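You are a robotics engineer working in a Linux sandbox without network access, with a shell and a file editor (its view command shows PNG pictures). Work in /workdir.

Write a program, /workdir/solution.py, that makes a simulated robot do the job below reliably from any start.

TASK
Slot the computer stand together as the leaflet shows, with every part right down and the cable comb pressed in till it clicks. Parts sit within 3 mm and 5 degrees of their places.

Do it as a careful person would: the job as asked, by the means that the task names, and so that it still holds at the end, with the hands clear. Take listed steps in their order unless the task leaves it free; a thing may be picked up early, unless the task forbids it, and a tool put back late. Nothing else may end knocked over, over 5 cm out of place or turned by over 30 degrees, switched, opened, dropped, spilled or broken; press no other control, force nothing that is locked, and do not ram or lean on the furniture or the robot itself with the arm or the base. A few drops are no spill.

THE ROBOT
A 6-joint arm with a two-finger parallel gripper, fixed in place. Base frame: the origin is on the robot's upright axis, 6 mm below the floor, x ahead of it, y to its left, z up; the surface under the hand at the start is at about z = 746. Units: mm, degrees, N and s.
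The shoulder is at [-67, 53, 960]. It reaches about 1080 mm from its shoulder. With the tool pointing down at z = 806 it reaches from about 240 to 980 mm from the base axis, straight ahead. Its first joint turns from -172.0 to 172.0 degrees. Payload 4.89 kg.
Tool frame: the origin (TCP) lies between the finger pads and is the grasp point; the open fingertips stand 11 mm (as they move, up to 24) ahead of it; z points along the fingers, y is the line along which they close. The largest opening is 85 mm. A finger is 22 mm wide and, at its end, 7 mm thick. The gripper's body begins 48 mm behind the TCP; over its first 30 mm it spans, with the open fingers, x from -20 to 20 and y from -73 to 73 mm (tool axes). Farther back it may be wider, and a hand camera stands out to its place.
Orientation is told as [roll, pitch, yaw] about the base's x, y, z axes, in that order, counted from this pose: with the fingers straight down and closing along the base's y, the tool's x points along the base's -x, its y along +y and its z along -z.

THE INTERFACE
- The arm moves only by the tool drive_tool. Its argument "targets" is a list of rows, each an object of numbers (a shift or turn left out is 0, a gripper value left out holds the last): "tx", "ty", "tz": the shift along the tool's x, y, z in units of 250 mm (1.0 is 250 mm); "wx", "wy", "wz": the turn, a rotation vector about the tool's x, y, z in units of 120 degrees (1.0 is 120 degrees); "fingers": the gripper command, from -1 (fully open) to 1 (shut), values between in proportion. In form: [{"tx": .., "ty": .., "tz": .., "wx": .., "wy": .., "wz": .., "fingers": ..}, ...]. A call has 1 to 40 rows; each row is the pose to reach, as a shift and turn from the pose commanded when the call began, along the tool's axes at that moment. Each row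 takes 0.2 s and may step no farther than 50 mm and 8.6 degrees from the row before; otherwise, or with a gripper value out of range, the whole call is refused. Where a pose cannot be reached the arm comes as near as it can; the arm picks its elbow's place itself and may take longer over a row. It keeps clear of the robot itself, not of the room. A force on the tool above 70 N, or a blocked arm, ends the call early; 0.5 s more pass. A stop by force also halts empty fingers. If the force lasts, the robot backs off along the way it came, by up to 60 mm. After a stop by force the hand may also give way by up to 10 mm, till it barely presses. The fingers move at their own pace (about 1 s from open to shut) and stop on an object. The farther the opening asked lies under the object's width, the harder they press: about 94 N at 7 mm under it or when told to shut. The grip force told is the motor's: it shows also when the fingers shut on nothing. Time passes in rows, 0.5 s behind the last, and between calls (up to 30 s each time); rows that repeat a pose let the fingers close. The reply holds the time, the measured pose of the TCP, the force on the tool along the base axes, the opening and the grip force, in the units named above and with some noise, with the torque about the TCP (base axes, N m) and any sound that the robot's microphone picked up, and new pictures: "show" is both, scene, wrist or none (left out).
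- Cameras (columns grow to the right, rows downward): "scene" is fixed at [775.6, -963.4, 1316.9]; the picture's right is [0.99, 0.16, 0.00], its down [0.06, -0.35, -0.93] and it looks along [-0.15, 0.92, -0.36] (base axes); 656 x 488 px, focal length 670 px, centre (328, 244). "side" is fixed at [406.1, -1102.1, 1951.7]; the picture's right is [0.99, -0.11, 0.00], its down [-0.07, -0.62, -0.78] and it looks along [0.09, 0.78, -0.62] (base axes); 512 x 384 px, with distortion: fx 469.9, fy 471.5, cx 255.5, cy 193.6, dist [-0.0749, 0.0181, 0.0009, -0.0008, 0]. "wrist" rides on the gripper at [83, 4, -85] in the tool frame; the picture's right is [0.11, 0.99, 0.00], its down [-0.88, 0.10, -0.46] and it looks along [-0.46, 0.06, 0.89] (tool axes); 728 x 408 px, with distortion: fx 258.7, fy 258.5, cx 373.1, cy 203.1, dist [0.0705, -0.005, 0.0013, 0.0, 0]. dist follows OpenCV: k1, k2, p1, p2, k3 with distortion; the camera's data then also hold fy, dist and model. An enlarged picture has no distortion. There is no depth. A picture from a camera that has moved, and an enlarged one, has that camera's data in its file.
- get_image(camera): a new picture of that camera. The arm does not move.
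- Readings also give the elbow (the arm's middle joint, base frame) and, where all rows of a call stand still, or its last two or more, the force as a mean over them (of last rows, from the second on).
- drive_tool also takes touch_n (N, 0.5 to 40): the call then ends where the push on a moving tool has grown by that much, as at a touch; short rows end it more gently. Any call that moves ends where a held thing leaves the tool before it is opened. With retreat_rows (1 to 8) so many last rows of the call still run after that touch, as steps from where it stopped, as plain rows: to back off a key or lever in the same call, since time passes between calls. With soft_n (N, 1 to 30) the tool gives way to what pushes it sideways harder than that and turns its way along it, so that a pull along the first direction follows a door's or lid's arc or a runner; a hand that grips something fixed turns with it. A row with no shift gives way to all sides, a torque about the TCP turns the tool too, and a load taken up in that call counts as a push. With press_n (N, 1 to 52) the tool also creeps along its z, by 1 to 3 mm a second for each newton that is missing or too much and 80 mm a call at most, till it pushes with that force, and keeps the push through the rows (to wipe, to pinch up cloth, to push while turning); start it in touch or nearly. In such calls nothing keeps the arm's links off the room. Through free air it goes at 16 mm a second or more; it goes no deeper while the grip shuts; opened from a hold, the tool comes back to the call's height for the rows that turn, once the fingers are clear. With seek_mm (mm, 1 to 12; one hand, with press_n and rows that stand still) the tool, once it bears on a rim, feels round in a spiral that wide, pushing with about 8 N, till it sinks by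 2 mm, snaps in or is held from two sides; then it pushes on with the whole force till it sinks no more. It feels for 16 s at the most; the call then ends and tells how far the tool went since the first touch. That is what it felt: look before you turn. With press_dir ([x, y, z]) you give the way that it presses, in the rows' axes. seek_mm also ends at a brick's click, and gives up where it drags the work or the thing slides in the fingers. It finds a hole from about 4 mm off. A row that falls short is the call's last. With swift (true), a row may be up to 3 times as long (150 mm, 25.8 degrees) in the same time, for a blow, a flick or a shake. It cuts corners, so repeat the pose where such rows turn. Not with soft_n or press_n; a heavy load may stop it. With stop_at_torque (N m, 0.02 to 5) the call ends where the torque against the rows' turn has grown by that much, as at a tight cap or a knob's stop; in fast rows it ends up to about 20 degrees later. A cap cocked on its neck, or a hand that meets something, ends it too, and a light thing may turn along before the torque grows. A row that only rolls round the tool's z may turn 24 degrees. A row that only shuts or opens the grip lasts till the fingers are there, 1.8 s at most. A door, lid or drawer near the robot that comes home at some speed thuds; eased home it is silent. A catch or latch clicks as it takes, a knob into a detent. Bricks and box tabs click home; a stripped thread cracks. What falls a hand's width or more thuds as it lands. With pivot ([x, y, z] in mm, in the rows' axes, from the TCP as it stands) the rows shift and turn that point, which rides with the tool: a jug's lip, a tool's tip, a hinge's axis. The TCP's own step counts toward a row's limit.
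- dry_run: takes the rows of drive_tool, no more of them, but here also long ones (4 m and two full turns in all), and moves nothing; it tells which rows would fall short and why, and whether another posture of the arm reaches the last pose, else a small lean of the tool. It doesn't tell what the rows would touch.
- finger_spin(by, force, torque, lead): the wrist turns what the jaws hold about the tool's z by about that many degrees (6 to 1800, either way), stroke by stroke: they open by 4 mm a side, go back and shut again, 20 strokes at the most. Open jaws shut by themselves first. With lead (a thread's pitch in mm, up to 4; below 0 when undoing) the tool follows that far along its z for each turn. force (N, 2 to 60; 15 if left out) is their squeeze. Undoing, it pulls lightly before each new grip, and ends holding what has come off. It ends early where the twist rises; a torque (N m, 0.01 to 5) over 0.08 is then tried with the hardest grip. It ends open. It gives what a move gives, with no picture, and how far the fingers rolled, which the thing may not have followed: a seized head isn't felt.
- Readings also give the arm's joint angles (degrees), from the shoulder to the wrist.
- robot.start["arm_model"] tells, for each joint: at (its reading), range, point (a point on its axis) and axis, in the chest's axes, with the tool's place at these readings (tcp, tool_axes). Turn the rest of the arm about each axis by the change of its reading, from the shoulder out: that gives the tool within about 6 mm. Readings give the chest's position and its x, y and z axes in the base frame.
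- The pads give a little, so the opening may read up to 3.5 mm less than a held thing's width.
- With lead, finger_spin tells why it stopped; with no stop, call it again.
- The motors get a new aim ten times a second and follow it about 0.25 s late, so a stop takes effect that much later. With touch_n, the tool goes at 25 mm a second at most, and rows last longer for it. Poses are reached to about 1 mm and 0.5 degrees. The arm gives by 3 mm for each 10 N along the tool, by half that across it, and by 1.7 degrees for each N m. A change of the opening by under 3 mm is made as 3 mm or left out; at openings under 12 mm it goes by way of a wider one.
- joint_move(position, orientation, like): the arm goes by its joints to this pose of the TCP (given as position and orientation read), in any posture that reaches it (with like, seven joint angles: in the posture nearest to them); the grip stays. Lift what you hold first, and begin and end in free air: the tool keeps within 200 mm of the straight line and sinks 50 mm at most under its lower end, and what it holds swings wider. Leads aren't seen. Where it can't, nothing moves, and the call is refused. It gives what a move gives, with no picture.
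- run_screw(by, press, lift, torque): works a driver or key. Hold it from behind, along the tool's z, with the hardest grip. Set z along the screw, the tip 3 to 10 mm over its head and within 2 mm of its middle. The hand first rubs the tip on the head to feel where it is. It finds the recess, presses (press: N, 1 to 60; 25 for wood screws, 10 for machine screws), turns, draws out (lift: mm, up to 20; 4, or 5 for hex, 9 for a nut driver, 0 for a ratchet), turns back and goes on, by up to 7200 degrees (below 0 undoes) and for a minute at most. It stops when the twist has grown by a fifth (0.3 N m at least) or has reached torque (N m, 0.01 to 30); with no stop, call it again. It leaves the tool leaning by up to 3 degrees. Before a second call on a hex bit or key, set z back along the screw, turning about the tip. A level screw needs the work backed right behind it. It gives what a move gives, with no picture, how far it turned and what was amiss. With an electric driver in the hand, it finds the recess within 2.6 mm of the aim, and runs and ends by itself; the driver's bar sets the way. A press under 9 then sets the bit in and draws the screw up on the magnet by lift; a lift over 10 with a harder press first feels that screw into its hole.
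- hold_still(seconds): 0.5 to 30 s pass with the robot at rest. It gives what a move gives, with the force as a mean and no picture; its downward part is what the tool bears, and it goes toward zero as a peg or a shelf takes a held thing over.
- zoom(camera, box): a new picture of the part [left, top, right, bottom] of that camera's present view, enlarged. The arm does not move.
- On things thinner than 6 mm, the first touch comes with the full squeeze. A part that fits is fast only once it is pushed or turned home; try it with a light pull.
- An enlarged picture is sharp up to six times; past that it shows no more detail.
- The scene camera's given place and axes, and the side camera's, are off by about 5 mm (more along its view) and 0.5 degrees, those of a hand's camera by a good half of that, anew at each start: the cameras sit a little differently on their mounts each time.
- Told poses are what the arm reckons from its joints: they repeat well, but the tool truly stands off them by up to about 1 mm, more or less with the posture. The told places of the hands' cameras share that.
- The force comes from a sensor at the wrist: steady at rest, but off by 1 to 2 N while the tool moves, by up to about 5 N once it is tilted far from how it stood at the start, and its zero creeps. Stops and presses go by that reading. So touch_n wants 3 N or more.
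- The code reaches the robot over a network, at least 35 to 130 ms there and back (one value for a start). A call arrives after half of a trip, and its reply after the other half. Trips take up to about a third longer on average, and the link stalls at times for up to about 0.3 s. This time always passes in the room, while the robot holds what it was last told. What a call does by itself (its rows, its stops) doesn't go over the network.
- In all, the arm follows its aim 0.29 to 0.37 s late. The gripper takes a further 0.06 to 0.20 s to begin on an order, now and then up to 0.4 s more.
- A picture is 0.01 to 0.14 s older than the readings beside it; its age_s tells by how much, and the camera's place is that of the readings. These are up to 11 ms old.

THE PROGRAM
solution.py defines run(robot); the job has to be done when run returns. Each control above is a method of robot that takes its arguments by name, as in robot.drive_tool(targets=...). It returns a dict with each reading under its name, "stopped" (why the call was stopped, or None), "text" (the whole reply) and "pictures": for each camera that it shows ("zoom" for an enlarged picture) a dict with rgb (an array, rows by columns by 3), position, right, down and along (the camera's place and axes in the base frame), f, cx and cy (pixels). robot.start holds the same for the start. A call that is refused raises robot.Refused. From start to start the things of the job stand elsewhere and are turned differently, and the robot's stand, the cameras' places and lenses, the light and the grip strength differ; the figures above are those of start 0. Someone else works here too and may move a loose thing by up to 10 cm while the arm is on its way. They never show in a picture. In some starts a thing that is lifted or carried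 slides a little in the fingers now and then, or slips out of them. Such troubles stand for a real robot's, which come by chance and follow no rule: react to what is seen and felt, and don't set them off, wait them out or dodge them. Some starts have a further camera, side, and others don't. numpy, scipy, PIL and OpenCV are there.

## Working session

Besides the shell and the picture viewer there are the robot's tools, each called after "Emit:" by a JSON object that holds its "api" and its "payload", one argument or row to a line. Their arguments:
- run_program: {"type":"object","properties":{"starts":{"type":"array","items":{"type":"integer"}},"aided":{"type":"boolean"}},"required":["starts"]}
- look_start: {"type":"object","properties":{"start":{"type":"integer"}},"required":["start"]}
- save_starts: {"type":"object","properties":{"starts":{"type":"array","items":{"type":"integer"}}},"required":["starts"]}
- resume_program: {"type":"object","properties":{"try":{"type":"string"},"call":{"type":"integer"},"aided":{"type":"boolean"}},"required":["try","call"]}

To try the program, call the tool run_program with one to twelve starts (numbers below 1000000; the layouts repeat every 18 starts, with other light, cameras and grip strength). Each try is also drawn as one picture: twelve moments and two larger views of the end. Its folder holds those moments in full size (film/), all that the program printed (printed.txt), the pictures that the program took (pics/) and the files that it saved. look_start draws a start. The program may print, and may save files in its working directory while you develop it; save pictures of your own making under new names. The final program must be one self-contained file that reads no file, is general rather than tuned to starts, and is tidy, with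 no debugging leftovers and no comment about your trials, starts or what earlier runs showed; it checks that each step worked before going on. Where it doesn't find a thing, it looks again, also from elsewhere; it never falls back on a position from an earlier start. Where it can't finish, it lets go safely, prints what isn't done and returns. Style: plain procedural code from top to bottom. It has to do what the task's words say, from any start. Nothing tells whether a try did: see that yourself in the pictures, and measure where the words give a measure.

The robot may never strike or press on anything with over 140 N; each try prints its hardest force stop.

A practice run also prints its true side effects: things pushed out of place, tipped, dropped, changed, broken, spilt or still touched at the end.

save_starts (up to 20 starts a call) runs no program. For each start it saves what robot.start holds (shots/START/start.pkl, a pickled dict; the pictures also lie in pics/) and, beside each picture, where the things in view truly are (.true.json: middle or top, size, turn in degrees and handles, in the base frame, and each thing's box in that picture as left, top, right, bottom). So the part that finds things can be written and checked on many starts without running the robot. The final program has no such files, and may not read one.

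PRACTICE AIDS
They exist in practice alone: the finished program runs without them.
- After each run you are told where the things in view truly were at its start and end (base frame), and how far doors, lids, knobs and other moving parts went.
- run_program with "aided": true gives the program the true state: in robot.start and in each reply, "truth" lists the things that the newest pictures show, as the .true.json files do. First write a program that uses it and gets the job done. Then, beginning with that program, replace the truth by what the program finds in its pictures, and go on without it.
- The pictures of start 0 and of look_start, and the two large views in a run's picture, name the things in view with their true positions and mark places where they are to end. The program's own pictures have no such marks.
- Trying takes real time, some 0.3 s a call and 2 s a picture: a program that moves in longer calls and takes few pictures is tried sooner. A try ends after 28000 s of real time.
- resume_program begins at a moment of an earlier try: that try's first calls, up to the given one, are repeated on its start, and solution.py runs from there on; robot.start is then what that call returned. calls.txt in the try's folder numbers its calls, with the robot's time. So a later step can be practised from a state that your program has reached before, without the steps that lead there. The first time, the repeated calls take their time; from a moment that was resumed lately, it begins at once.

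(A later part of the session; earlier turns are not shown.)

```bash
cd /workdir && ls -la . src dev tools && wc -l src/*.py && cat src/10_geom.py
```

```text
.:
total 84
drwxr-xr-x 10 agent agent  4096 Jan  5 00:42 .
drwxr-xr-x 22 root  root   4096 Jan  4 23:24 ..
drwxr-xr-x  2 agent agent  4096 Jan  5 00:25 dev
drwxr-xr-x  2 agent agent  4096 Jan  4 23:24 pics
drwxr-xr-x 32 agent agent  4096 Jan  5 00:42 runs
drwxr-xr-x 40 agent agent  4096 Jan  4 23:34 shots
-rw-r--r--  1 agent agent 39616 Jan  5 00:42 solution.py
drwxr-xr-x  2 agent agent  4096 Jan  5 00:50 src
drwxr-xr-x  3 agent agent  4096 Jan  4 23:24 start0
drwxr-xr-x  2 agent agent  4096 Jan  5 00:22 tools
drwxr-xr-x  2 agent agent  4096 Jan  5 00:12 v

dev:
total 32
drwxr-xr-x  2 agent agent 4096 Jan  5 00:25 .
drwxr-xr-x 10 agent agent 4096 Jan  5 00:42 ..
-rw-r--r--  1 agent agent 5763 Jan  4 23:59 aided.py
-rw-r--r--  1 agent agent 3243 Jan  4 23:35 base.py
-rw-r--r--  1 agent agent 1279 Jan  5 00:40 exp.py
-rw-r--r--  1 agent agent 2578 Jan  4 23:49 hooks.py
-rw-r--r--  1 agent agent 1743 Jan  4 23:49 survey.py

src:
total 84
drwxr-xr-x  2 agent agent  4096 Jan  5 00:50 .
drwxr-xr-x 10 agent agent  4096 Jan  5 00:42 ..
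-rw-r--r--  1 agent agent  9716 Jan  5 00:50 10_geom.py
-rw-r--r--  1 agent agent 10554 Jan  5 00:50 20_see.py
-rw-r--r--  1 agent agent 10703 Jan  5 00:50 30_find.py
-rw-r--r--  1 agent agent  7231 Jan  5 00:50 40_move.py
-rw-r--r--  1 agent agent  9360 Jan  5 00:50 50_look.py
-rw-r--r--  1 agent agent  7752 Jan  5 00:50 60_hold.py
-rw-r--r--  1 agent agent  9473 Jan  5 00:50 70_main.py

tools:
total 56
drwxr-xr-x  2 agent agent 4096 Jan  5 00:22 .
drwxr-xr-x 10 agent agent 4096 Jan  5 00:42 ..
-rw-r--r--  1 agent agent  340 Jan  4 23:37 lm.py
-rw-r--r--  1 agent agent  769 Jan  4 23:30 mont.py
-rw-r--r--  1 agent agent 1894 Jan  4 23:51 off.py
-rw-r--r--  1 agent agent  761 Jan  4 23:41 rect.py
-rw-r--r--  1 agent agent  704 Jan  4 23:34 shotsum.py
-rw-r--r--  1 agent agent 1470 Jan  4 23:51 t_cal.py
-rw-r--r--  1 agent agent 1009 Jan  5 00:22 t_close.py
-rw-r--r--  1 agent agent 1514 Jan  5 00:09 t_col.py
-rw-r--r--  1 agent agent 1565 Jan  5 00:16 t_find.py
-rw-r--r--  1 agent agent  298 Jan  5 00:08 t_show.py
-rw-r--r--  1 agent agent 1371 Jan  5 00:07 t_trouble.py
-rw-r--r--  1 agent agent 1021 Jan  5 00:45 t_x.py
  249 src/10_geom.py
  196 src/20_see.py
  180 src/30_find.py
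  157 src/40_move.py
  211 src/50_look.py
  162 src/60_hold.py
  229 src/70_main.py
 1384 total
"""Slot the computer stand together: comb, cheeks, plain rail, slotted rails, front stops, rest pads.

Every thing is a set of convex blocks whose edges are matched to the pictures. Poses are 4 x 4
matrices in the base frame; units are mm, degrees and N.
"""
import re
from itertools import product
from types import SimpleNamespace

import cv2
import numpy as np
from scipy.spatial import ConvexHull
from scipy.spatial.transform import Rotation

# What is known so far: the robot, the arm's pose, the cameras' errors, the kit's scale, the things.
W = SimpleNamespace()


class Setback(Exception):
    """A move did not do what it was meant to; the step can be tried again."""


class GiveUp(Exception):
    """The step cannot be done."""


# ---------------------------------------------------------------- poses

def pose(x=0.0, y=0.0, z=0.0, roll=0.0, pitch=0.0, yaw=0.0):
    T = np.eye(4)
    T[:3, :3] = Rotation.from_euler('xyz', [roll, pitch, yaw], degrees=True).as_matrix()
    T[:3, 3] = x, y, z
    return T


def from_step(step):
    """The pose for a shift and a rotation vector in degrees."""
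    T = np.eye(4)
    T[:3, :3] = Rotation.from_rotvec(step[3:], degrees=True).as_matrix()
    T[:3, 3] = step[:3]
    return T


def step_between(A, B):
    """The shift and rotation vector that lead from A to B, in the axes of A."""
    T = inv(A) @ B
    return np.r_[T[:3, 3], Rotation.from_matrix(T[:3, :3]).as_rotvec(degrees=True)]


def inv(T):
    return np.linalg.inv(T)


def apply(T, points):
    return np.asarray(points) @ T[:3, :3].T + T[:3, 3]


def norm(vectors):
    return np.linalg.norm(vectors, axis=-1)


def unit(vectors):
    return vectors / (norm(vectors)[..., None] + 1e-12)


def wrap(angle):
    return (angle + 180.0) % 360.0 - 180.0


def heading(vector):
    return np.degrees(np.arctan2(vector[1], vector[0]))


def raised(T, height):
    return pose(z=height) @ T


def lean_of(T):
    """The angle between a thing's z and the vertical."""
    return np.degrees(np.arccos(np.clip(T[2, 2], -1, 1)))


FINGERS_DOWN = pose(pitch=180)


# ---------------------------------------------------------------- shapes

def block(x, y, z, top=0.0, bottom=0.0, side=0.0):
    """The corners of a box with chamfers at its top, its bottom and its upright edges."""
    corners = []
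    for height, inset in ((z[0], bottom), (z[0] + bottom, 0), (z[1] - top, 0), (z[1], top)):
        for a, b in ((max(inset, side), inset), (inset, max(inset, side))):
            corners += product((x[0] + a, x[1] - a), (y[0] + b, y[1] - b), [height])
    return np.unique(np.array(corners, float), axis=0)


def plate(outline, half):
    """The corners of a plate with this outline in x and z."""
    return np.array([(x, y, z) for x, z in outline for y in (-half, half)], float)


def gap_to(solids, points):
    """How far each point is outside the solids at least (below 0 inside)."""
    return np.min([(points @ planes[:, :3].T + planes[:, 3]).max(-1) for planes in solids], axis=0)


def shape(blocks, colour, holes=(), unseen=(), shortest=4.0, rounded=False, scaled=True):
    """A model: its solids, points on its edges with their two faces, and points on its skin.

    Holes are (x, y, half length, half width) in the plane z = 0. Unseen blocks give no edges.
    Of a rounded model only the outline shows as an edge.
    """
    hulls = [ConvexHull(corners) for corners in [*blocks, *unseen]]
    solids = [np.unique(hull.equations.round(6), axis=0) for hull in hulls]
    lines, skin = [], []
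    for index, hull in enumerate(hulls):
        for i, j in ((i, j) for i, near in enumerate(hull.neighbors) for j in near if i < j):
            faces = hull.equations[[i, j], :3]
            a, b = hull.points[np.intersect1d(hull.simplices[i], hull.simplices[j])]
            skin += list(np.linspace(a, b, 2 + int(norm(b - a) / 8)))
            if faces[0] @ faces[1] < 0.99 and index < len(blocks) and norm(b - a) >= shortest:
                lines.append((a, b, faces[0], faces[1], 0))
    for x, y, dx, dy in holes:
        rim = np.array([(x - dx, y - dy, 0), (x + dx, y - dy, 0), (x + dx, y + dy, 0), (x - dx, y + dy, 0)])
        lines += [(rim[k - 1], rim[k], (0, 0, 1), (0, 0, 1), 1) for k in range(4)]
    rows = []
    for a, b, face1, face2, hole in lines:
        count = int(2 * np.sqrt(norm(b - a)))
        rows += [np.r_[a + (b - a) * (k + 1) / (count + 1), unit(b - a), face1, face2, hole]
                 for k in range(count)]
    rows = np.array(rows).reshape(-1, 13)
    # Where two blocks join there is no edge: one of its faces lies against the other block.
    for own, other in ((6, 9), (9, 6)):
        face, beside = rows[:, own:own + 3], rows[:, other:other + 3]
        inward = -unit(beside - face * np.sum(face * beside, axis=1, keepdims=True))
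        rows = rows[gap_to(solids, rows[:, :3] + 0.1 * face + 0.3 * inward) > 0]
    skin = np.unique(np.round(skin, 1), axis=0)
    return SimpleNamespace(
        solids=solids, hulls=hulls, skin=skin, colour=colour, rounded=rounded, scaled=scaled,
        middle=(skin.min(0) + skin.max(0)) / 2, radius=norm(np.ptp(skin, axis=0)) / 2,
        points=rows[:, :3], along=rows[:, 3:6], face1=rows[:, 6:9], face2=rows[:, 9:12], hole=rows[:, 12] > 0)


# The kit at scale 1. Each part's x is its length, and it is gripped across its y. The plane z = 0 is
# the top of the foot, the rack and a rail, the shoulder of a cheek, stop or pad, and the comb's sole.
FOOT_HEIGHT, RACK_HEIGHT, BOARD_HEIGHT = 17.0, 16.0, 8.0
CHEEK_X, SOCKET_Y, SOCKET_DEPTH, PEG_X = 95.0, -35.0, 6.0, 55.0
NOTCH_X, NOTCH_FLOOR, SLOPE = 68.0, 63.2, 0.342


def cheek_shape():
    blocks = [block((x - 10.4, x + 10.4), (-4.5, 4.5), (0, NOTCH_FLOOR + SLOPE * x))
              for x in (-NOTCH_X, 0, NOTCH_X)]
    for left, right in ((-92, -78.4), (-57.6, -10.4), (10.4, 57.6), (78.4, 92)):
        outline = []
        for x, inward in ((left, 1), (right, -1)):
            cut = 0.0 if abs(x) == 92 else 1.8
            rim = x + inward * cut
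            outline += [(x, 0), (x, 75 + SLOPE * x - 1.3 * cut), (rim, 75 + SLOPE * rim)]
        blocks.append(plate(outline, 4.5))
    tabs = [block(x, (-4.5, 4.5), (-11, 0), bottom=2) for x in ((-72, -48), (28, 72))]
    return shape(blocks, 'wood', unseen=tabs)


def rail_shape():
    feet = [block(x, (-10, 10), (-24, -16), bottom=2) for x in ((-130, -99.7), (-90.3, 90.3), (99.7, 130))]
    blocks = [block((-130, 130), (-10, 10), (-16, 0))] + feet
    return shape(blocks, 'wood', holes=[(x, 0, 8.4, 5.4) for x in (-PEG_X, PEG_X)], shortest=8)


def pegged_shape(half, height, colour):
    body = block((-half, half), (-10, 10), (0, height), 1.2, 1.2, 1.2)
    return shape([body, block((-8, 8), (-5, 5), (-10, 0), bottom=1.6)], colour, rounded=True)


def comb_shape():
    teeth = [block((x - 3.65, x + 3.65), (-9, 9), (12, 20), top=1) for x in (-12.35, 0, 12.35)]
    return shape([block((-16, 16), (-9, 9), (0, 12), bottom=1.6)] + teeth, 'teal', rounded=True)


def foot_shape():
    slots = [(x, y, 4.9, half) for x in (-CHEEK_X, CHEEK_X) for y, half in ((-60, 12.4), (50, 22.4))]
    slab = block((-125, 125), (-100, 100), (-FOOT_HEIGHT, 0), side=5)
    return shape([slab], 'wood', holes=slots + [(0, SOCKET_Y, 16.4, 9.4)], shortest=20)


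def leaflet_shape():
    sheet = plate([(0, 1.5), (2.6, 0), (154.6, 263.5), (152, 265)], 210)
    prop = plate([(20, 0), (193, 0), (193, 3), (120, 200)], 170)
    return shape([sheet], 'white', unseen=[prop], scaled=False)


SHAPES = {
    'foot': foot_shape(), 'cheek': cheek_shape(), 'rail': rail_shape(), 'comb': comb_shape(),
    'stop': pegged_shape(12, 30, 'orange'), 'pad': pegged_shape(16, 12, 'black'),
    'rack': shape([block((-115, 115), (-120, 120), (-RACK_HEIGHT, 0), side=3)], 'wood', shortest=20),
    'leaflet': leaflet_shape(),
}


def fingertip(opening):
    """How far the fingertips stand ahead of the TCP; they swing on 57 mm links."""
    return np.sqrt(57.0 ** 2 - (opening / 2 - 6) ** 2) - 33.1


def hand_at(T, opening):
    """The gripper with its camera, as a thing."""
    kind = f'hand {opening:.0f}'
    if kind not in SHAPES:
        y, tip = round(opening) / 2, fingertip(opening)
        pad = block((-11, 11), (y, y + 7), (tip - 37, tip))
        back = np.r_[block((-8, 8), (y + 6, y + 12), (tip - 7, tip - 6)),
                     block((-8, 8), (y + 6, y + 14), (tip - 38, tip - 14))]
        links = np.r_[block((-15, 15), (y, y + 29), (tip - 46, tip - 37)),
                      block((-20, 20), (6, 58 + y / 3), (-80, -62 + y / 4))]
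        body = np.r_[block((-20, 20), (-20, 20), (-49, -48)), block((-39, 39), (-42, 42), (-150, -80))]
        rest = [back, back * [1, -1, 1], links, links * [1, -1, 1], body,
                block((-64, -38), (-20, 20), (-145, -85)), block((-48, 48), (-48, 48), (-290, -150), side=25)]
        SHAPES[kind] = shape([pad, pad * [1, -1, 1]], None, unseen=rest, scaled=False)
        camera = shape([block((-22, 32), (-22, 22), (-40, 12))], None).skin + W.mount[:3, 3]
        SHAPES[kind].skin = np.r_[SHAPES[kind].skin, camera]
    return thing_at(kind, T)


def thing_at(kind, T):
    return SimpleNamespace(kind=kind, shape=SHAPES[kind], T=T, score=0.0, match=0.0, holes=0.0, ends=0.0,
                           base=None, seat=None)


def scale_of(thing):
    return W.scale if thing.shape.scaled else 1.0


def to_room(thing, points):
    return apply(thing.T, np.asarray(points) * scale_of(thing))


def to_model(thing, points):
    return apply(inv(thing.T), points) / scale_of(thing)


def middle_of(thing):
    return to_room(thing, thing.shape.middle)


def others(*things):
    return [other for other in W.things if all(other is not thing for thing in things)]
```

```bash
cd /workdir && cat src/20_see.py src/30_find.py
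```

```text
# ---------------------------------------------------------------- pictures

def told_pose(picture):
    T = np.eye(4)
    axes = np.c_[picture['right'], picture['down'], picture['along']]
    T[:3, :3], T[:3, 3] = Rotation.from_matrix(axes).as_matrix(), picture['position']
    return T


def lens_of(picture):
    """The camera matrix, for pixels counted from the middle of the first one."""
    return np.array([[picture['f'], 0, picture['cx'] - 0.5],
                     [0, picture.get('fy', picture['f']), picture['cy'] - 0.5], [0, 0, 1]])


def make_view(picture, camera):
    """A picture without distortion, with its camera, its grain and the hand as it stood."""
    K, rgb = lens_of(picture), np.asarray(picture['rgb'], np.float32)
    filled = np.ones(rgb.shape[:2], np.uint8)
    if picture.get('dist') is not None:
        maps = cv2.initUndistortRectifyMap(K, np.array(picture['dist'], float), None, K,
                                           rgb.shape[1::-1], cv2.CV_32F)
        rgb = cv2.remap(rgb, *maps, cv2.INTER_CUBIC, borderMode=cv2.BORDER_REPLICATE)
        filled = cv2.remap(filled, *maps, cv2.INTER_NEAREST)
    filled = cv2.erode(filled, np.ones((9, 9), np.uint8), borderValue=0)
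    rgb = cv2.GaussianBlur(rgb.clip(0, 255), (0, 0), 0.8)
    grain = max(0.4, float(np.median(norm(rgb[:, 2:] - rgb[:, :-2]))) / 2)
    return SimpleNamespace(rgb=rgb, filled=filled, K=K, told=told_pose(picture), camera=camera, grain=grain,
                           hand=hand_at(W.tool, W.opening), edges=None)


def eye_of(view):
    return view.told @ W.camera_error[view.camera]


def pixel_index(view, pixels):
    """Rows and columns of these pixels, kept inside the picture."""
    return tuple((pixels[..., 1 - k].clip(0, view.filled.shape[k] - 1) + 0.5).astype(int) for k in (0, 1))


def project(view, points):
    """Pixels of these points, their places in the camera's axes, and whether the picture has them."""
    local = apply(inv(eye_of(view)), points)
    pixels = local[..., :2] / np.maximum(local[..., 2:], 1) * view.K.diagonal()[:2] + view.K[:2, 2]
    return pixels, local, (local[..., 2] > 20) & (view.filled[pixel_index(view, pixels)] > 0)


def hidden(points, eye, things, swell):
    """Whether one of these things, swollen by so much, lies between the eye and each point."""
    covered = np.zeros(len(points), bool)
    for thing in things:
        starts, end = to_model(thing, points), to_model(thing, eye)
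        for planes in thing.shape.solids:
            at_start = starts @ planes[:, :3].T + planes[:, 3] - swell
            change = planes[:, :3] @ end + planes[:, 3] - swell - at_start
            crossing = -at_start / np.where(change == 0, 1e-9, change)
            enters = np.where(change < 0, crossing, 0).max(1).clip(0)
            covered |= enters < np.where(change >= 0, crossing, 1).min(1).clip(None, 1)
    return covered


def edges_in_sight(thing, eye, blockers):
    """Which of a thing's edge points show from this eye."""
    model = thing.shape
    toward = unit(to_model(thing, eye) - model.points)
    front1, front2 = np.sum(toward * model.face1, 1) > 0, np.sum(toward * model.face2, 1) > 0
    shown = np.flatnonzero(front1 ^ front2 if model.rounded else front1 | front2)
    shown = shown[~hidden(to_room(thing, model.points[shown]), eye, [thing], -0.05)]
    points = to_room(thing, model.points[shown])
    return shown[~hidden(points + 2.5 * unit(eye - points), eye, blockers, 0.7)]


def wide_view():
    return make_view(W.robot.get_image(camera='wrist')['pictures']['wrist'], 'wrist')


def zoomed_views(points, times, count, camera='wrist'):
    """Up to count enlarged pictures that together show as many of these points as they can."""
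    lens = W.robot.start['pictures'][camera]
    eye = (W.tool @ W.mount if camera == 'wrist' else told_pose(lens)) @ W.camera_error[camera]
    local = apply(inv(eye), points)
    local = local[local[:, 2] > 0.6 * norm(local[:, :2])]
    if not len(local):
        return []
    distortion = np.zeros(5) if lens.get('dist') is None else np.array(lens['dist'], float)
    pixels = cv2.projectPoints(local, np.zeros(3), np.zeros(3), lens_of(lens), distortion)[0][:, 0]
    size = np.array(np.shape(lens['rgb'])[1::-1], float)
    pixels, half, views = pixels[np.all((pixels > 0) & (pixels < size), axis=1)], size / times / 2, []
    enough = 0.04 * len(pixels)
    centres = np.array(list(product(*np.linspace(half, size - half, 41).T)))
    while len(views) < count and len(pixels) > enough:
        reach = (np.abs(pixels - centres[:, None]) / half).max(-1)
        best = np.argmax(np.sum((reach < 0.95) * (2 - reach ** 4), axis=1))
        if np.sum(reach[best] < 0.95) <= enough:
            break
        box = np.r_[centres[best] - half, centres[best] + half].clip(0, np.tile(size, 2))
        reply = W.robot.zoom(camera=camera, box=box.tolist())
        views.append(make_view(reply['pictures']['zoom'], camera))
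        pixels = pixels[reach[best] >= 0.95]
    return views


# ---------------------------------------------------------------- fitting a model to pictures

def edge_offsets(thing, view, shown, reach):
    """Look across each shown edge, within about reach mm, for where the picture has it.

    Gives the offsets in mm (NaN where there is no edge), the size of a pixel there, the points,
    and the direction in which each offset is measured.
    """
    points = to_room(thing, thing.shape.points[shown])
    along = thing.shape.along[shown] @ thing.T[:3, :3].T
    across = unit(np.cross(along, points - eye_of(view)[:3, 3]))
    pixels = project(view, points)[0]
    tangent = unit(project(view, points + along)[0] - pixels)
    normal = tangent[:, ::-1] * [-1, 1]
    mm = 1 / np.sum((project(view, points + across)[0] - pixels) * normal, axis=1)
    width = np.maximum(reach / np.abs(mm), 2.0)
    steps = np.arange(-int(width.max()) - 3, int(width.max()) + 4)
    line = pixels[:, None] + steps[:, None] * normal[:, None]
    profile = np.mean([cv2.remap(view.rgb, (line + k * tangent[:, None]).astype(np.float32), None,
                                 cv2.INTER_LINEAR, borderMode=cv2.BORDER_REPLICATE)
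                       for k in (-2.4, -1.2, 0, 1.2, 2.4)], axis=0)
    slope = norm(profile[:, 2:] - profile[:, :-2]) / 2
    left, mid, right, steps = slope[:, :-2], slope[:, 1:-1], slope[:, 2:], steps[2:-2]
    peak = (mid >= left) & (mid > right) & (mid > 1.8 * view.grain + 0.004 * norm(profile[:, 2:-2]))
    merit = peak * (np.abs(steps) <= width[:, None]) * np.sqrt(mid) * np.exp(-(steps / width[:, None]) ** 2)
    best = np.arange(len(points)), merit.argmax(1)
    fraction = (left[best] - right[best]) / (2 * (left[best] - 2 * mid[best] + right[best]) - 1e-6)
    return np.where(merit[best] > 0, (steps[best[1]] + fraction) * mm, np.nan), np.abs(mm), points, across


def fit(thing, views, freedom, reach=4.0, camera_freedom=(0, 0), scale_freedom=0.0, blockers=None):
    """Move a thing's model onto its edges in the views; gives how well it matches (0 to 1).

    How well its holes match, and the edges that cross its length, is noted too.
    Freedom says by how much it may be off along and about its own axes; the camera's place and
    turn and the kit's scale are fitted too where they are given freedom.
    """
    blockers = others(thing) if blockers is None else blockers
    spread = np.r_[freedom, np.repeat(camera_freedom, 3), scale_freedom] + 1e-6
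    total, sighted = np.zeros(13), None
    thing.match = thing.holes = thing.ends = 0.0
    for window in np.geomspace(reach, 0.7, 7):
        if sighted is None or np.abs(step_between(sighted, thing.T)).max() > 1.5:
            sighted = thing.T
            in_sight = [edges_in_sight(thing, eye_of(view)[:3, 3], blockers + [view.hand]) for view in views]
        rows = []
        for view, shown in zip(views, in_sight):
            shown = shown[project(view, to_room(thing, thing.shape.points[shown]))[2]]
            if len(shown):
                offset, mm, points, across = edge_offsets(thing, view, shown, window)
                effects = [sign * np.c_[across @ T[:3, :3],
                                        np.radians(np.cross(points - T[:3, 3], across)) @ T[:3, :3]]
                           for sign, T in ((1, thing.T), (-1, eye_of(view)))]
                growth = np.sum((points - thing.T[:3, 3]) * across, axis=1)
                rows.append(np.c_[effects[0], effects[1], growth, offset, mm, thing.shape.hole[shown],
                                  np.abs(thing.shape.along[shown, 0]) < 0.5])
        if sum(map(len, rows)) < 12:
            return 0.0
        rows = np.concatenate(rows)
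        found = ~np.isnan(rows[:, 13])
        effect, offset, mm, hole = rows[:, :13], np.nan_to_num(rows[:, 13]), rows[:, 14], rows[:, 15] > 0
        change = np.zeros(13)
        for tolerance in (0.6, 0.4, 0.25, 0.25):
            miss = (offset - effect @ change) / np.maximum(tolerance * window, 0.5 * mm)
            weight = found / (1 + miss ** 2) ** 2 / (0.3 ** 2 + mm ** 2)
            change = np.linalg.solve(effect.T * weight @ effect + np.diag(spread ** -2),
                                     effect.T @ (weight * offset) - total / spread ** 2)
        total += change
        thing.T = thing.T @ from_step(change[:6])
        W.camera_error[views[0].camera] = W.camera_error[views[0].camera] @ from_step(change[6:12])
        W.scale *= 1 + change[12]
    agrees = found * np.exp(-((offset - effect @ change) / (0.45 + 0.5 * mm)) ** 2)
    thing.match = agrees[~hole].sum() / (np.sum(~hole) + 3)
    thing.holes = agrees[hole].sum() / (np.sum(hole) + 3)
    thing.ends = (agrees @ rows[:, 16] + 1) / (rows[:, 16].sum() + 2)
    return thing.match


def level_freedom(thing, shift=10.0, rise=10.0, turn=10.0, tip=0.0):
    """Freedom in a thing's own axes for sliding, rising, turning about the vertical and tipping."""
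    upright = thing.T[2, :3] ** 2
    upright = np.where(upright < 0.02, 0, np.where(upright > 0.98, 1, upright))
    return np.r_[shift + (rise - shift) * upright, tip + (turn - tip) * upright]


def close_views(thing, count):
    """Enlarged pictures of a thing from where the hand is, as large as count of them allow."""
    eye = W.tool @ W.mount
    shown = edges_in_sight(thing, eye[:3, 3], others(thing) + [hand_at(W.tool, W.opening)])
    distance = norm(middle_of(thing) - eye[:3, 3])
    times = np.clip(0.8 * count ** 0.75 * distance / (thing.shape.radius + 12), 1.7, 5)
    return zoomed_views(to_room(thing, thing.shape.points[shown]), times, count)


# ---------------------------------------------------------------- searching pictures for a thing

DIRECTIONS = 12


def edge_distances(view):
    """For each direction, the pixels to the nearest edge that runs that way; -1 where nothing is seen."""
    if view.edges is None:
        level = np.log(view.rgb + 15 + 10 * view.grain)
        dx, dy = (cv2.Sobel(level, cv2.CV_32F, k, 1 - k, scale=125) for k in (1, 0))
        edges = cv2.Canny(dx.astype(np.int16), dy.astype(np.int16), 22, 40, L2gradient=True) > 0
        rise = np.arctan2(2 * np.sum(dx * dy, axis=2), np.sum(dx * dx - dy * dy, axis=2)) / 2
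        seen = view.filled.copy()
        if view.camera == 'wrist':
            for hull in view.hand.shape.hulls[:7]:
                outline = cv2.convexHull(project(view, to_room(view.hand, hull.points))[0].astype(np.int32))
                cv2.drawContours(cv2.fillConvexPoly(seen, outline, 0), [outline], 0, 0, 7)
        maps = []
        for direction in np.arange(DIRECTIONS) * np.pi / DIRECTIONS:
            runs = edges & (np.abs(np.cos(rise - direction)) < 0.27)
            distance = cv2.distanceTransform((~runs).astype(np.uint8), cv2.DIST_L2, 3)
            maps.append(np.where(seen, distance, -1))
        view.edges = np.array(maps, np.float16)
    return view.edges


def tint(view, colour):
    """How much of this colour each pixel has; about 0 where there is none, and 1 or more on the thing."""
    level = np.percentile(view.rgb[::4, ::4], 40 if colour == 'white' else 70)
    r, g, b = np.log((view.rgb + 8) / (level + 8)).transpose(2, 0, 1)
    if colour == 'wood':
        return (5 * (r - b - 0.1)).clip(0, 1)
    if colour == 'white':
        return (2 * np.minimum(r, b)).clip(0, 3)
    if colour == 'orange':
        return (2 * (1.4 * r - b - 0.65)).clip(0, 3)
    if colour == 'teal':
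        return (2.5 * (g - r - 0.2)).clip(0, 3)
    return (-1.5 * (np.maximum(np.maximum(r, g), b) + 0.2)).clip(0, 3)


def rests_of(model):
    """The poses in which a model lies still on the plane z = 0, with its middle over the origin."""
    planes = np.unique(ConvexHull(np.concatenate([h.points for h in model.hulls])).equations.round(5), axis=0)
    centre = np.average([hull.points.mean(0) for hull in model.hulls], 0, [h.volume for h in model.hulls])
    rests = []
    for *down, offset in planes:
        T = pose(z=-offset, roll=heading((-down[2], -down[1])), pitch=np.degrees(np.arcsin(down[0])))
        ring = apply(T, centre) * [1, 1, 0] + np.array(list(product((-2, 2), (-2, 2), [0])))
        if gap_to([planes], apply(inv(T), ring)).max() < 0.01:
            rests.append(pose(*-apply(T, model.middle)[:2]) @ T)
    return rests


def coarse_scores(model, turns, middles, floors, sights, tolerance, count):
    """How well the model's edges and colour show at each pose: scaled axes, middle and height of its floor."""
    chosen = np.flatnonzero(~model.hole | (model is SHAPES['foot']))
    chosen = chosen[np.linspace(0, len(chosen) - 1, count).astype(int)]
    offsets, along = model.points[chosen] - model.middle, model.along[chosen]
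    above = turns[:, 2] @ offsets.T > (floors - middles[:, 2] - 2)[:, None]
    total, contrast, weight = np.zeros((3, len(middles)))
    for view, colour, blockers in sights:
        eye, lens, centre = eye_of(view), np.float32(view.K.diagonal()[:2]), np.float32(view.K[:2, 2])
        local = np.float32(apply(inv(eye), middles))
        there = np.all(np.abs(local[:, :2]) < local[:, 2:] * centre / lens + 0.7 * model.radius, axis=1)
        there[there] = ~hidden(middles[there], eye[:3, 3], blockers, 0)
        axes, local = np.float32(eye[:3, :3].T @ turns[there]).swapaxes(1, 2), local[there, None]
        spokes, runs = np.float32(offsets) @ axes, np.float32(along) @ axes
        depth = np.maximum((local + spokes)[..., 2:], 20)
        slopes = (local + spokes)[..., :2] / depth
        runs, spokes = (lens * (way[..., :2] - slopes * way[..., 2:]) / depth for way in (runs, spokes))
        pixels = slopes * lens + centre
        direction = np.rint(np.arctan2(runs[..., 1], runs[..., 0]) * (DIRECTIONS / np.pi)).astype(int)
        distance = edge_distances(view)[(direction % DIRECTIONS, *pixel_index(view, pixels))]
        front1, front2 = (-np.sum(axes * local, axis=2) @ face[chosen].T > np.sum(offsets * face[chosen], axis=1)
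                          for face in (model.face1, model.face2))
        shown = (front1 ^ front2 if model.rounded else front1 | front2) & (distance >= 0) & above[there]
        near = shown * np.minimum(1, 12 * model.radius / norm(local)) ** 2
        total[there] += np.sum(near / (1 + (distance / (0.7 + tolerance * lens[0] / depth[..., 0])) ** 2), axis=1)
        weight[there] += near.sum(1)
        if model.colour != 'wood':
            inner, outer = (colour[pixel_index(view, pixels + part * spokes / model.radius ** 0.5)]
                            for part in (-1.7, 1.7))
            contrast[there] += np.sum(near * (inner - outer), axis=1)
    weight += 0.1 * count
    return total / weight * (np.tanh(1.5 * contrast / weight) if model.colour != 'wood' else 1)


def lies_of(kind, any_face=False):
    """The ways a thing may lie: its pose on what bears it, and the height of that over the table."""
    rests = rests_of(SHAPES[kind])
    if any_face:
        rests = [T for T in rests if apply(T, SHAPES[kind].middle)[2] < 25]
        rests = [T for T in rests if kind == 'cheek' or min(T[2, :2]) > -0.01]
        lies = list(product(rests, (0, BOARD_HEIGHT, RACK_HEIGHT)))
    else:
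        heights = {'foot': [0], 'rack': [0], 'leaflet': [0], 'cheek': [], 'rail': [BOARD_HEIGHT]}
        lies = list(product([pose(z=-SHAPES[kind].skin[:, 2].min())], heights.get(kind, [0, RACK_HEIGHT])))
    return lies + [(pose(), RACK_HEIGHT)] * (kind in ('cheek', 'stop', 'pad'))


def plate_gaps(places):
    """How far each place is, seen from above, outside the foot and the rack."""
    gaps = np.full(len(places), 1000.0)
    for thing in W.things:
        if thing.kind in ('foot', 'rack'):
            local = np.abs(to_model(thing, places)) - thing.shape.skin.max(0)
            gaps = np.minimum(gaps, local[:, :2].max(1))
    return gaps


def seeds_for(kind, sights, grid, lies, anywhere):
    """Rows of a middle, a lie and the colour seen there, where the thing could be."""
    model, seeds = SHAPES[kind], []
    heights = np.array([apply(T, model.middle)[2] + support for T, support in lies]) * W.scale
    for level in np.unique(np.round(heights / 8)):
        places, total, weight = grid + [0, 0, 8 * level], 0.25 * (kind == 'leaflet'), 0.3
        for view, colour, _ in sights:
            pixels, _, there = project(view, places)
            there &= edge_distances(view)[(0, *pixel_index(view, pixels))] >= 0
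            total, weight = total + there * colour[pixel_index(view, pixels)].clip(0, 1.5), weight + there
        share = total / weight
        likely = np.flatnonzero(share > 0.25)
        for thing in others(W.held):
            likely = likely[gap_to(thing.shape.solids, to_model(thing, places[likely])) > 0]
        for lie in np.flatnonzero(np.round(heights / 8) == level):
            outward = 1 if lies[lie][1] == RACK_HEIGHT else -1
            borne = likely[(outward * plate_gaps(places[likely]) < 5) | anywhere]
            seeds.append(np.c_[grid[borne] + [0, 0, heights[lie]], [lie] * len(borne), share[borne]])
    return np.concatenate(seeds)


def overlaps(guess):
    """Whether a guess lies in a known thing of its kind."""
    model = guess.shape
    core = to_room(guess, model.middle + 0.6 * (model.skin - model.middle))
    return clearance(core, [thing for thing in others(guess) if thing.kind == guess.kind], floor=False) < -1


def search(kind, views, centre, radius, count, any_face=False, any_scale=False, apart=25.0):
    """The likeliest poses for a thing of this kind within the radius, as things with a score and a scale."""
    model, lies, random = SHAPES[kind], lies_of(kind, any_face), np.random.default_rng(0)
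    step = min(max(model.radius / 20, 4), radius / 8)
    blockers = [thing for thing in others(W.held) if thing.kind not in ('foot', 'rack')]
    sights = [(view, tint(view, model.colour), blockers) for view in views]
    grid = np.array(list(product(*[np.arange(-radius, radius, step)] * 2, [0.0])))
    grid = grid[norm(grid) < radius] + [*centre[:2], W.table]
    seeds = seeds_for(kind, sights, grid, lies, any_face) if views else []
    if not len(seeds):
        return []
    size = min(100000 if any_scale else 60000, int(len(seeds) * model.radius / 2))
    seeds = random.choice(seeds, size, p=seeds[:, 4] ** 3 / np.sum(seeds[:, 4] ** 3))
    scales = (0.88, 1.12) if any_scale else (W.scale, W.scale)
    # A guess: its middle, yaw, scale and lie. The best of each neighbourhood breeds the next round.
    guesses = np.c_[seeds[:, :3], random.uniform(0, 360, size), random.uniform(*scales, size), seeds[:, 3]]
    spread = step * np.array([1, 1, 1 if any_scale else 0.1, 70 / model.radius, 0.005, 0])
    for part, points, cells in ((1, 40, 600), (0.7, 80, 200), (0.5, 120, 80), (0.3, 160, 40), (0.2, 160, 40)):
        guesses[:, 4] = guesses[:, 4].clip(*scales)
        turns = Rotation.from_rotvec(guesses[:, 3:4] * [0, 0, 1], degrees=True).as_matrix()
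        turns = turns @ np.array([T[:3, :3] for T, _ in lies])[guesses[:, 5].astype(int)]
        floors = W.table + W.scale * np.array([support or -99 for _, support in lies])[guesses[:, 5].astype(int)]
        scores = np.concatenate([
            coarse_scores(model, turns[some] * guesses[some, 4, None, None], guesses[some, :3], floors[some],
                          sights, part * step, points)
            for some in np.array_split(np.arange(len(guesses)), len(guesses) // 2000 + 1)])
        order = np.argsort(-scores)
        cell = np.round(guesses[order][:, [0, 1, 3, 5]] / [3 * step, 3 * step, 30, 1])
        kept = order[np.sort(np.unique(cell, axis=0, return_index=True)[1])[:cells]]
        best, children = guesses[kept], np.repeat(guesses[kept], int(300 / cells ** 0.5), axis=0)
        guesses = np.r_[best, children + random.normal(size=children.shape) * spread * part * 0.7]
    found = []
    for guess, turn, score in zip(best, turns[kept], scores[kept]):
        thing = thing_at(kind, pose(*guess[:3] - guess[4] * turn @ model.middle))
        thing.T[:3, :3], thing.guess, thing.score = turn, guess, score
        if not any(norm(other.guess[:2] - guess[:2]) < apart if apart else other.guess[5] == guess[5]
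                   and abs(wrap(2 * (other.guess[3] - guess[3]))) < 40 for other in found) and not overlaps(thing):
            found.append(thing)
    return found[:count]
```

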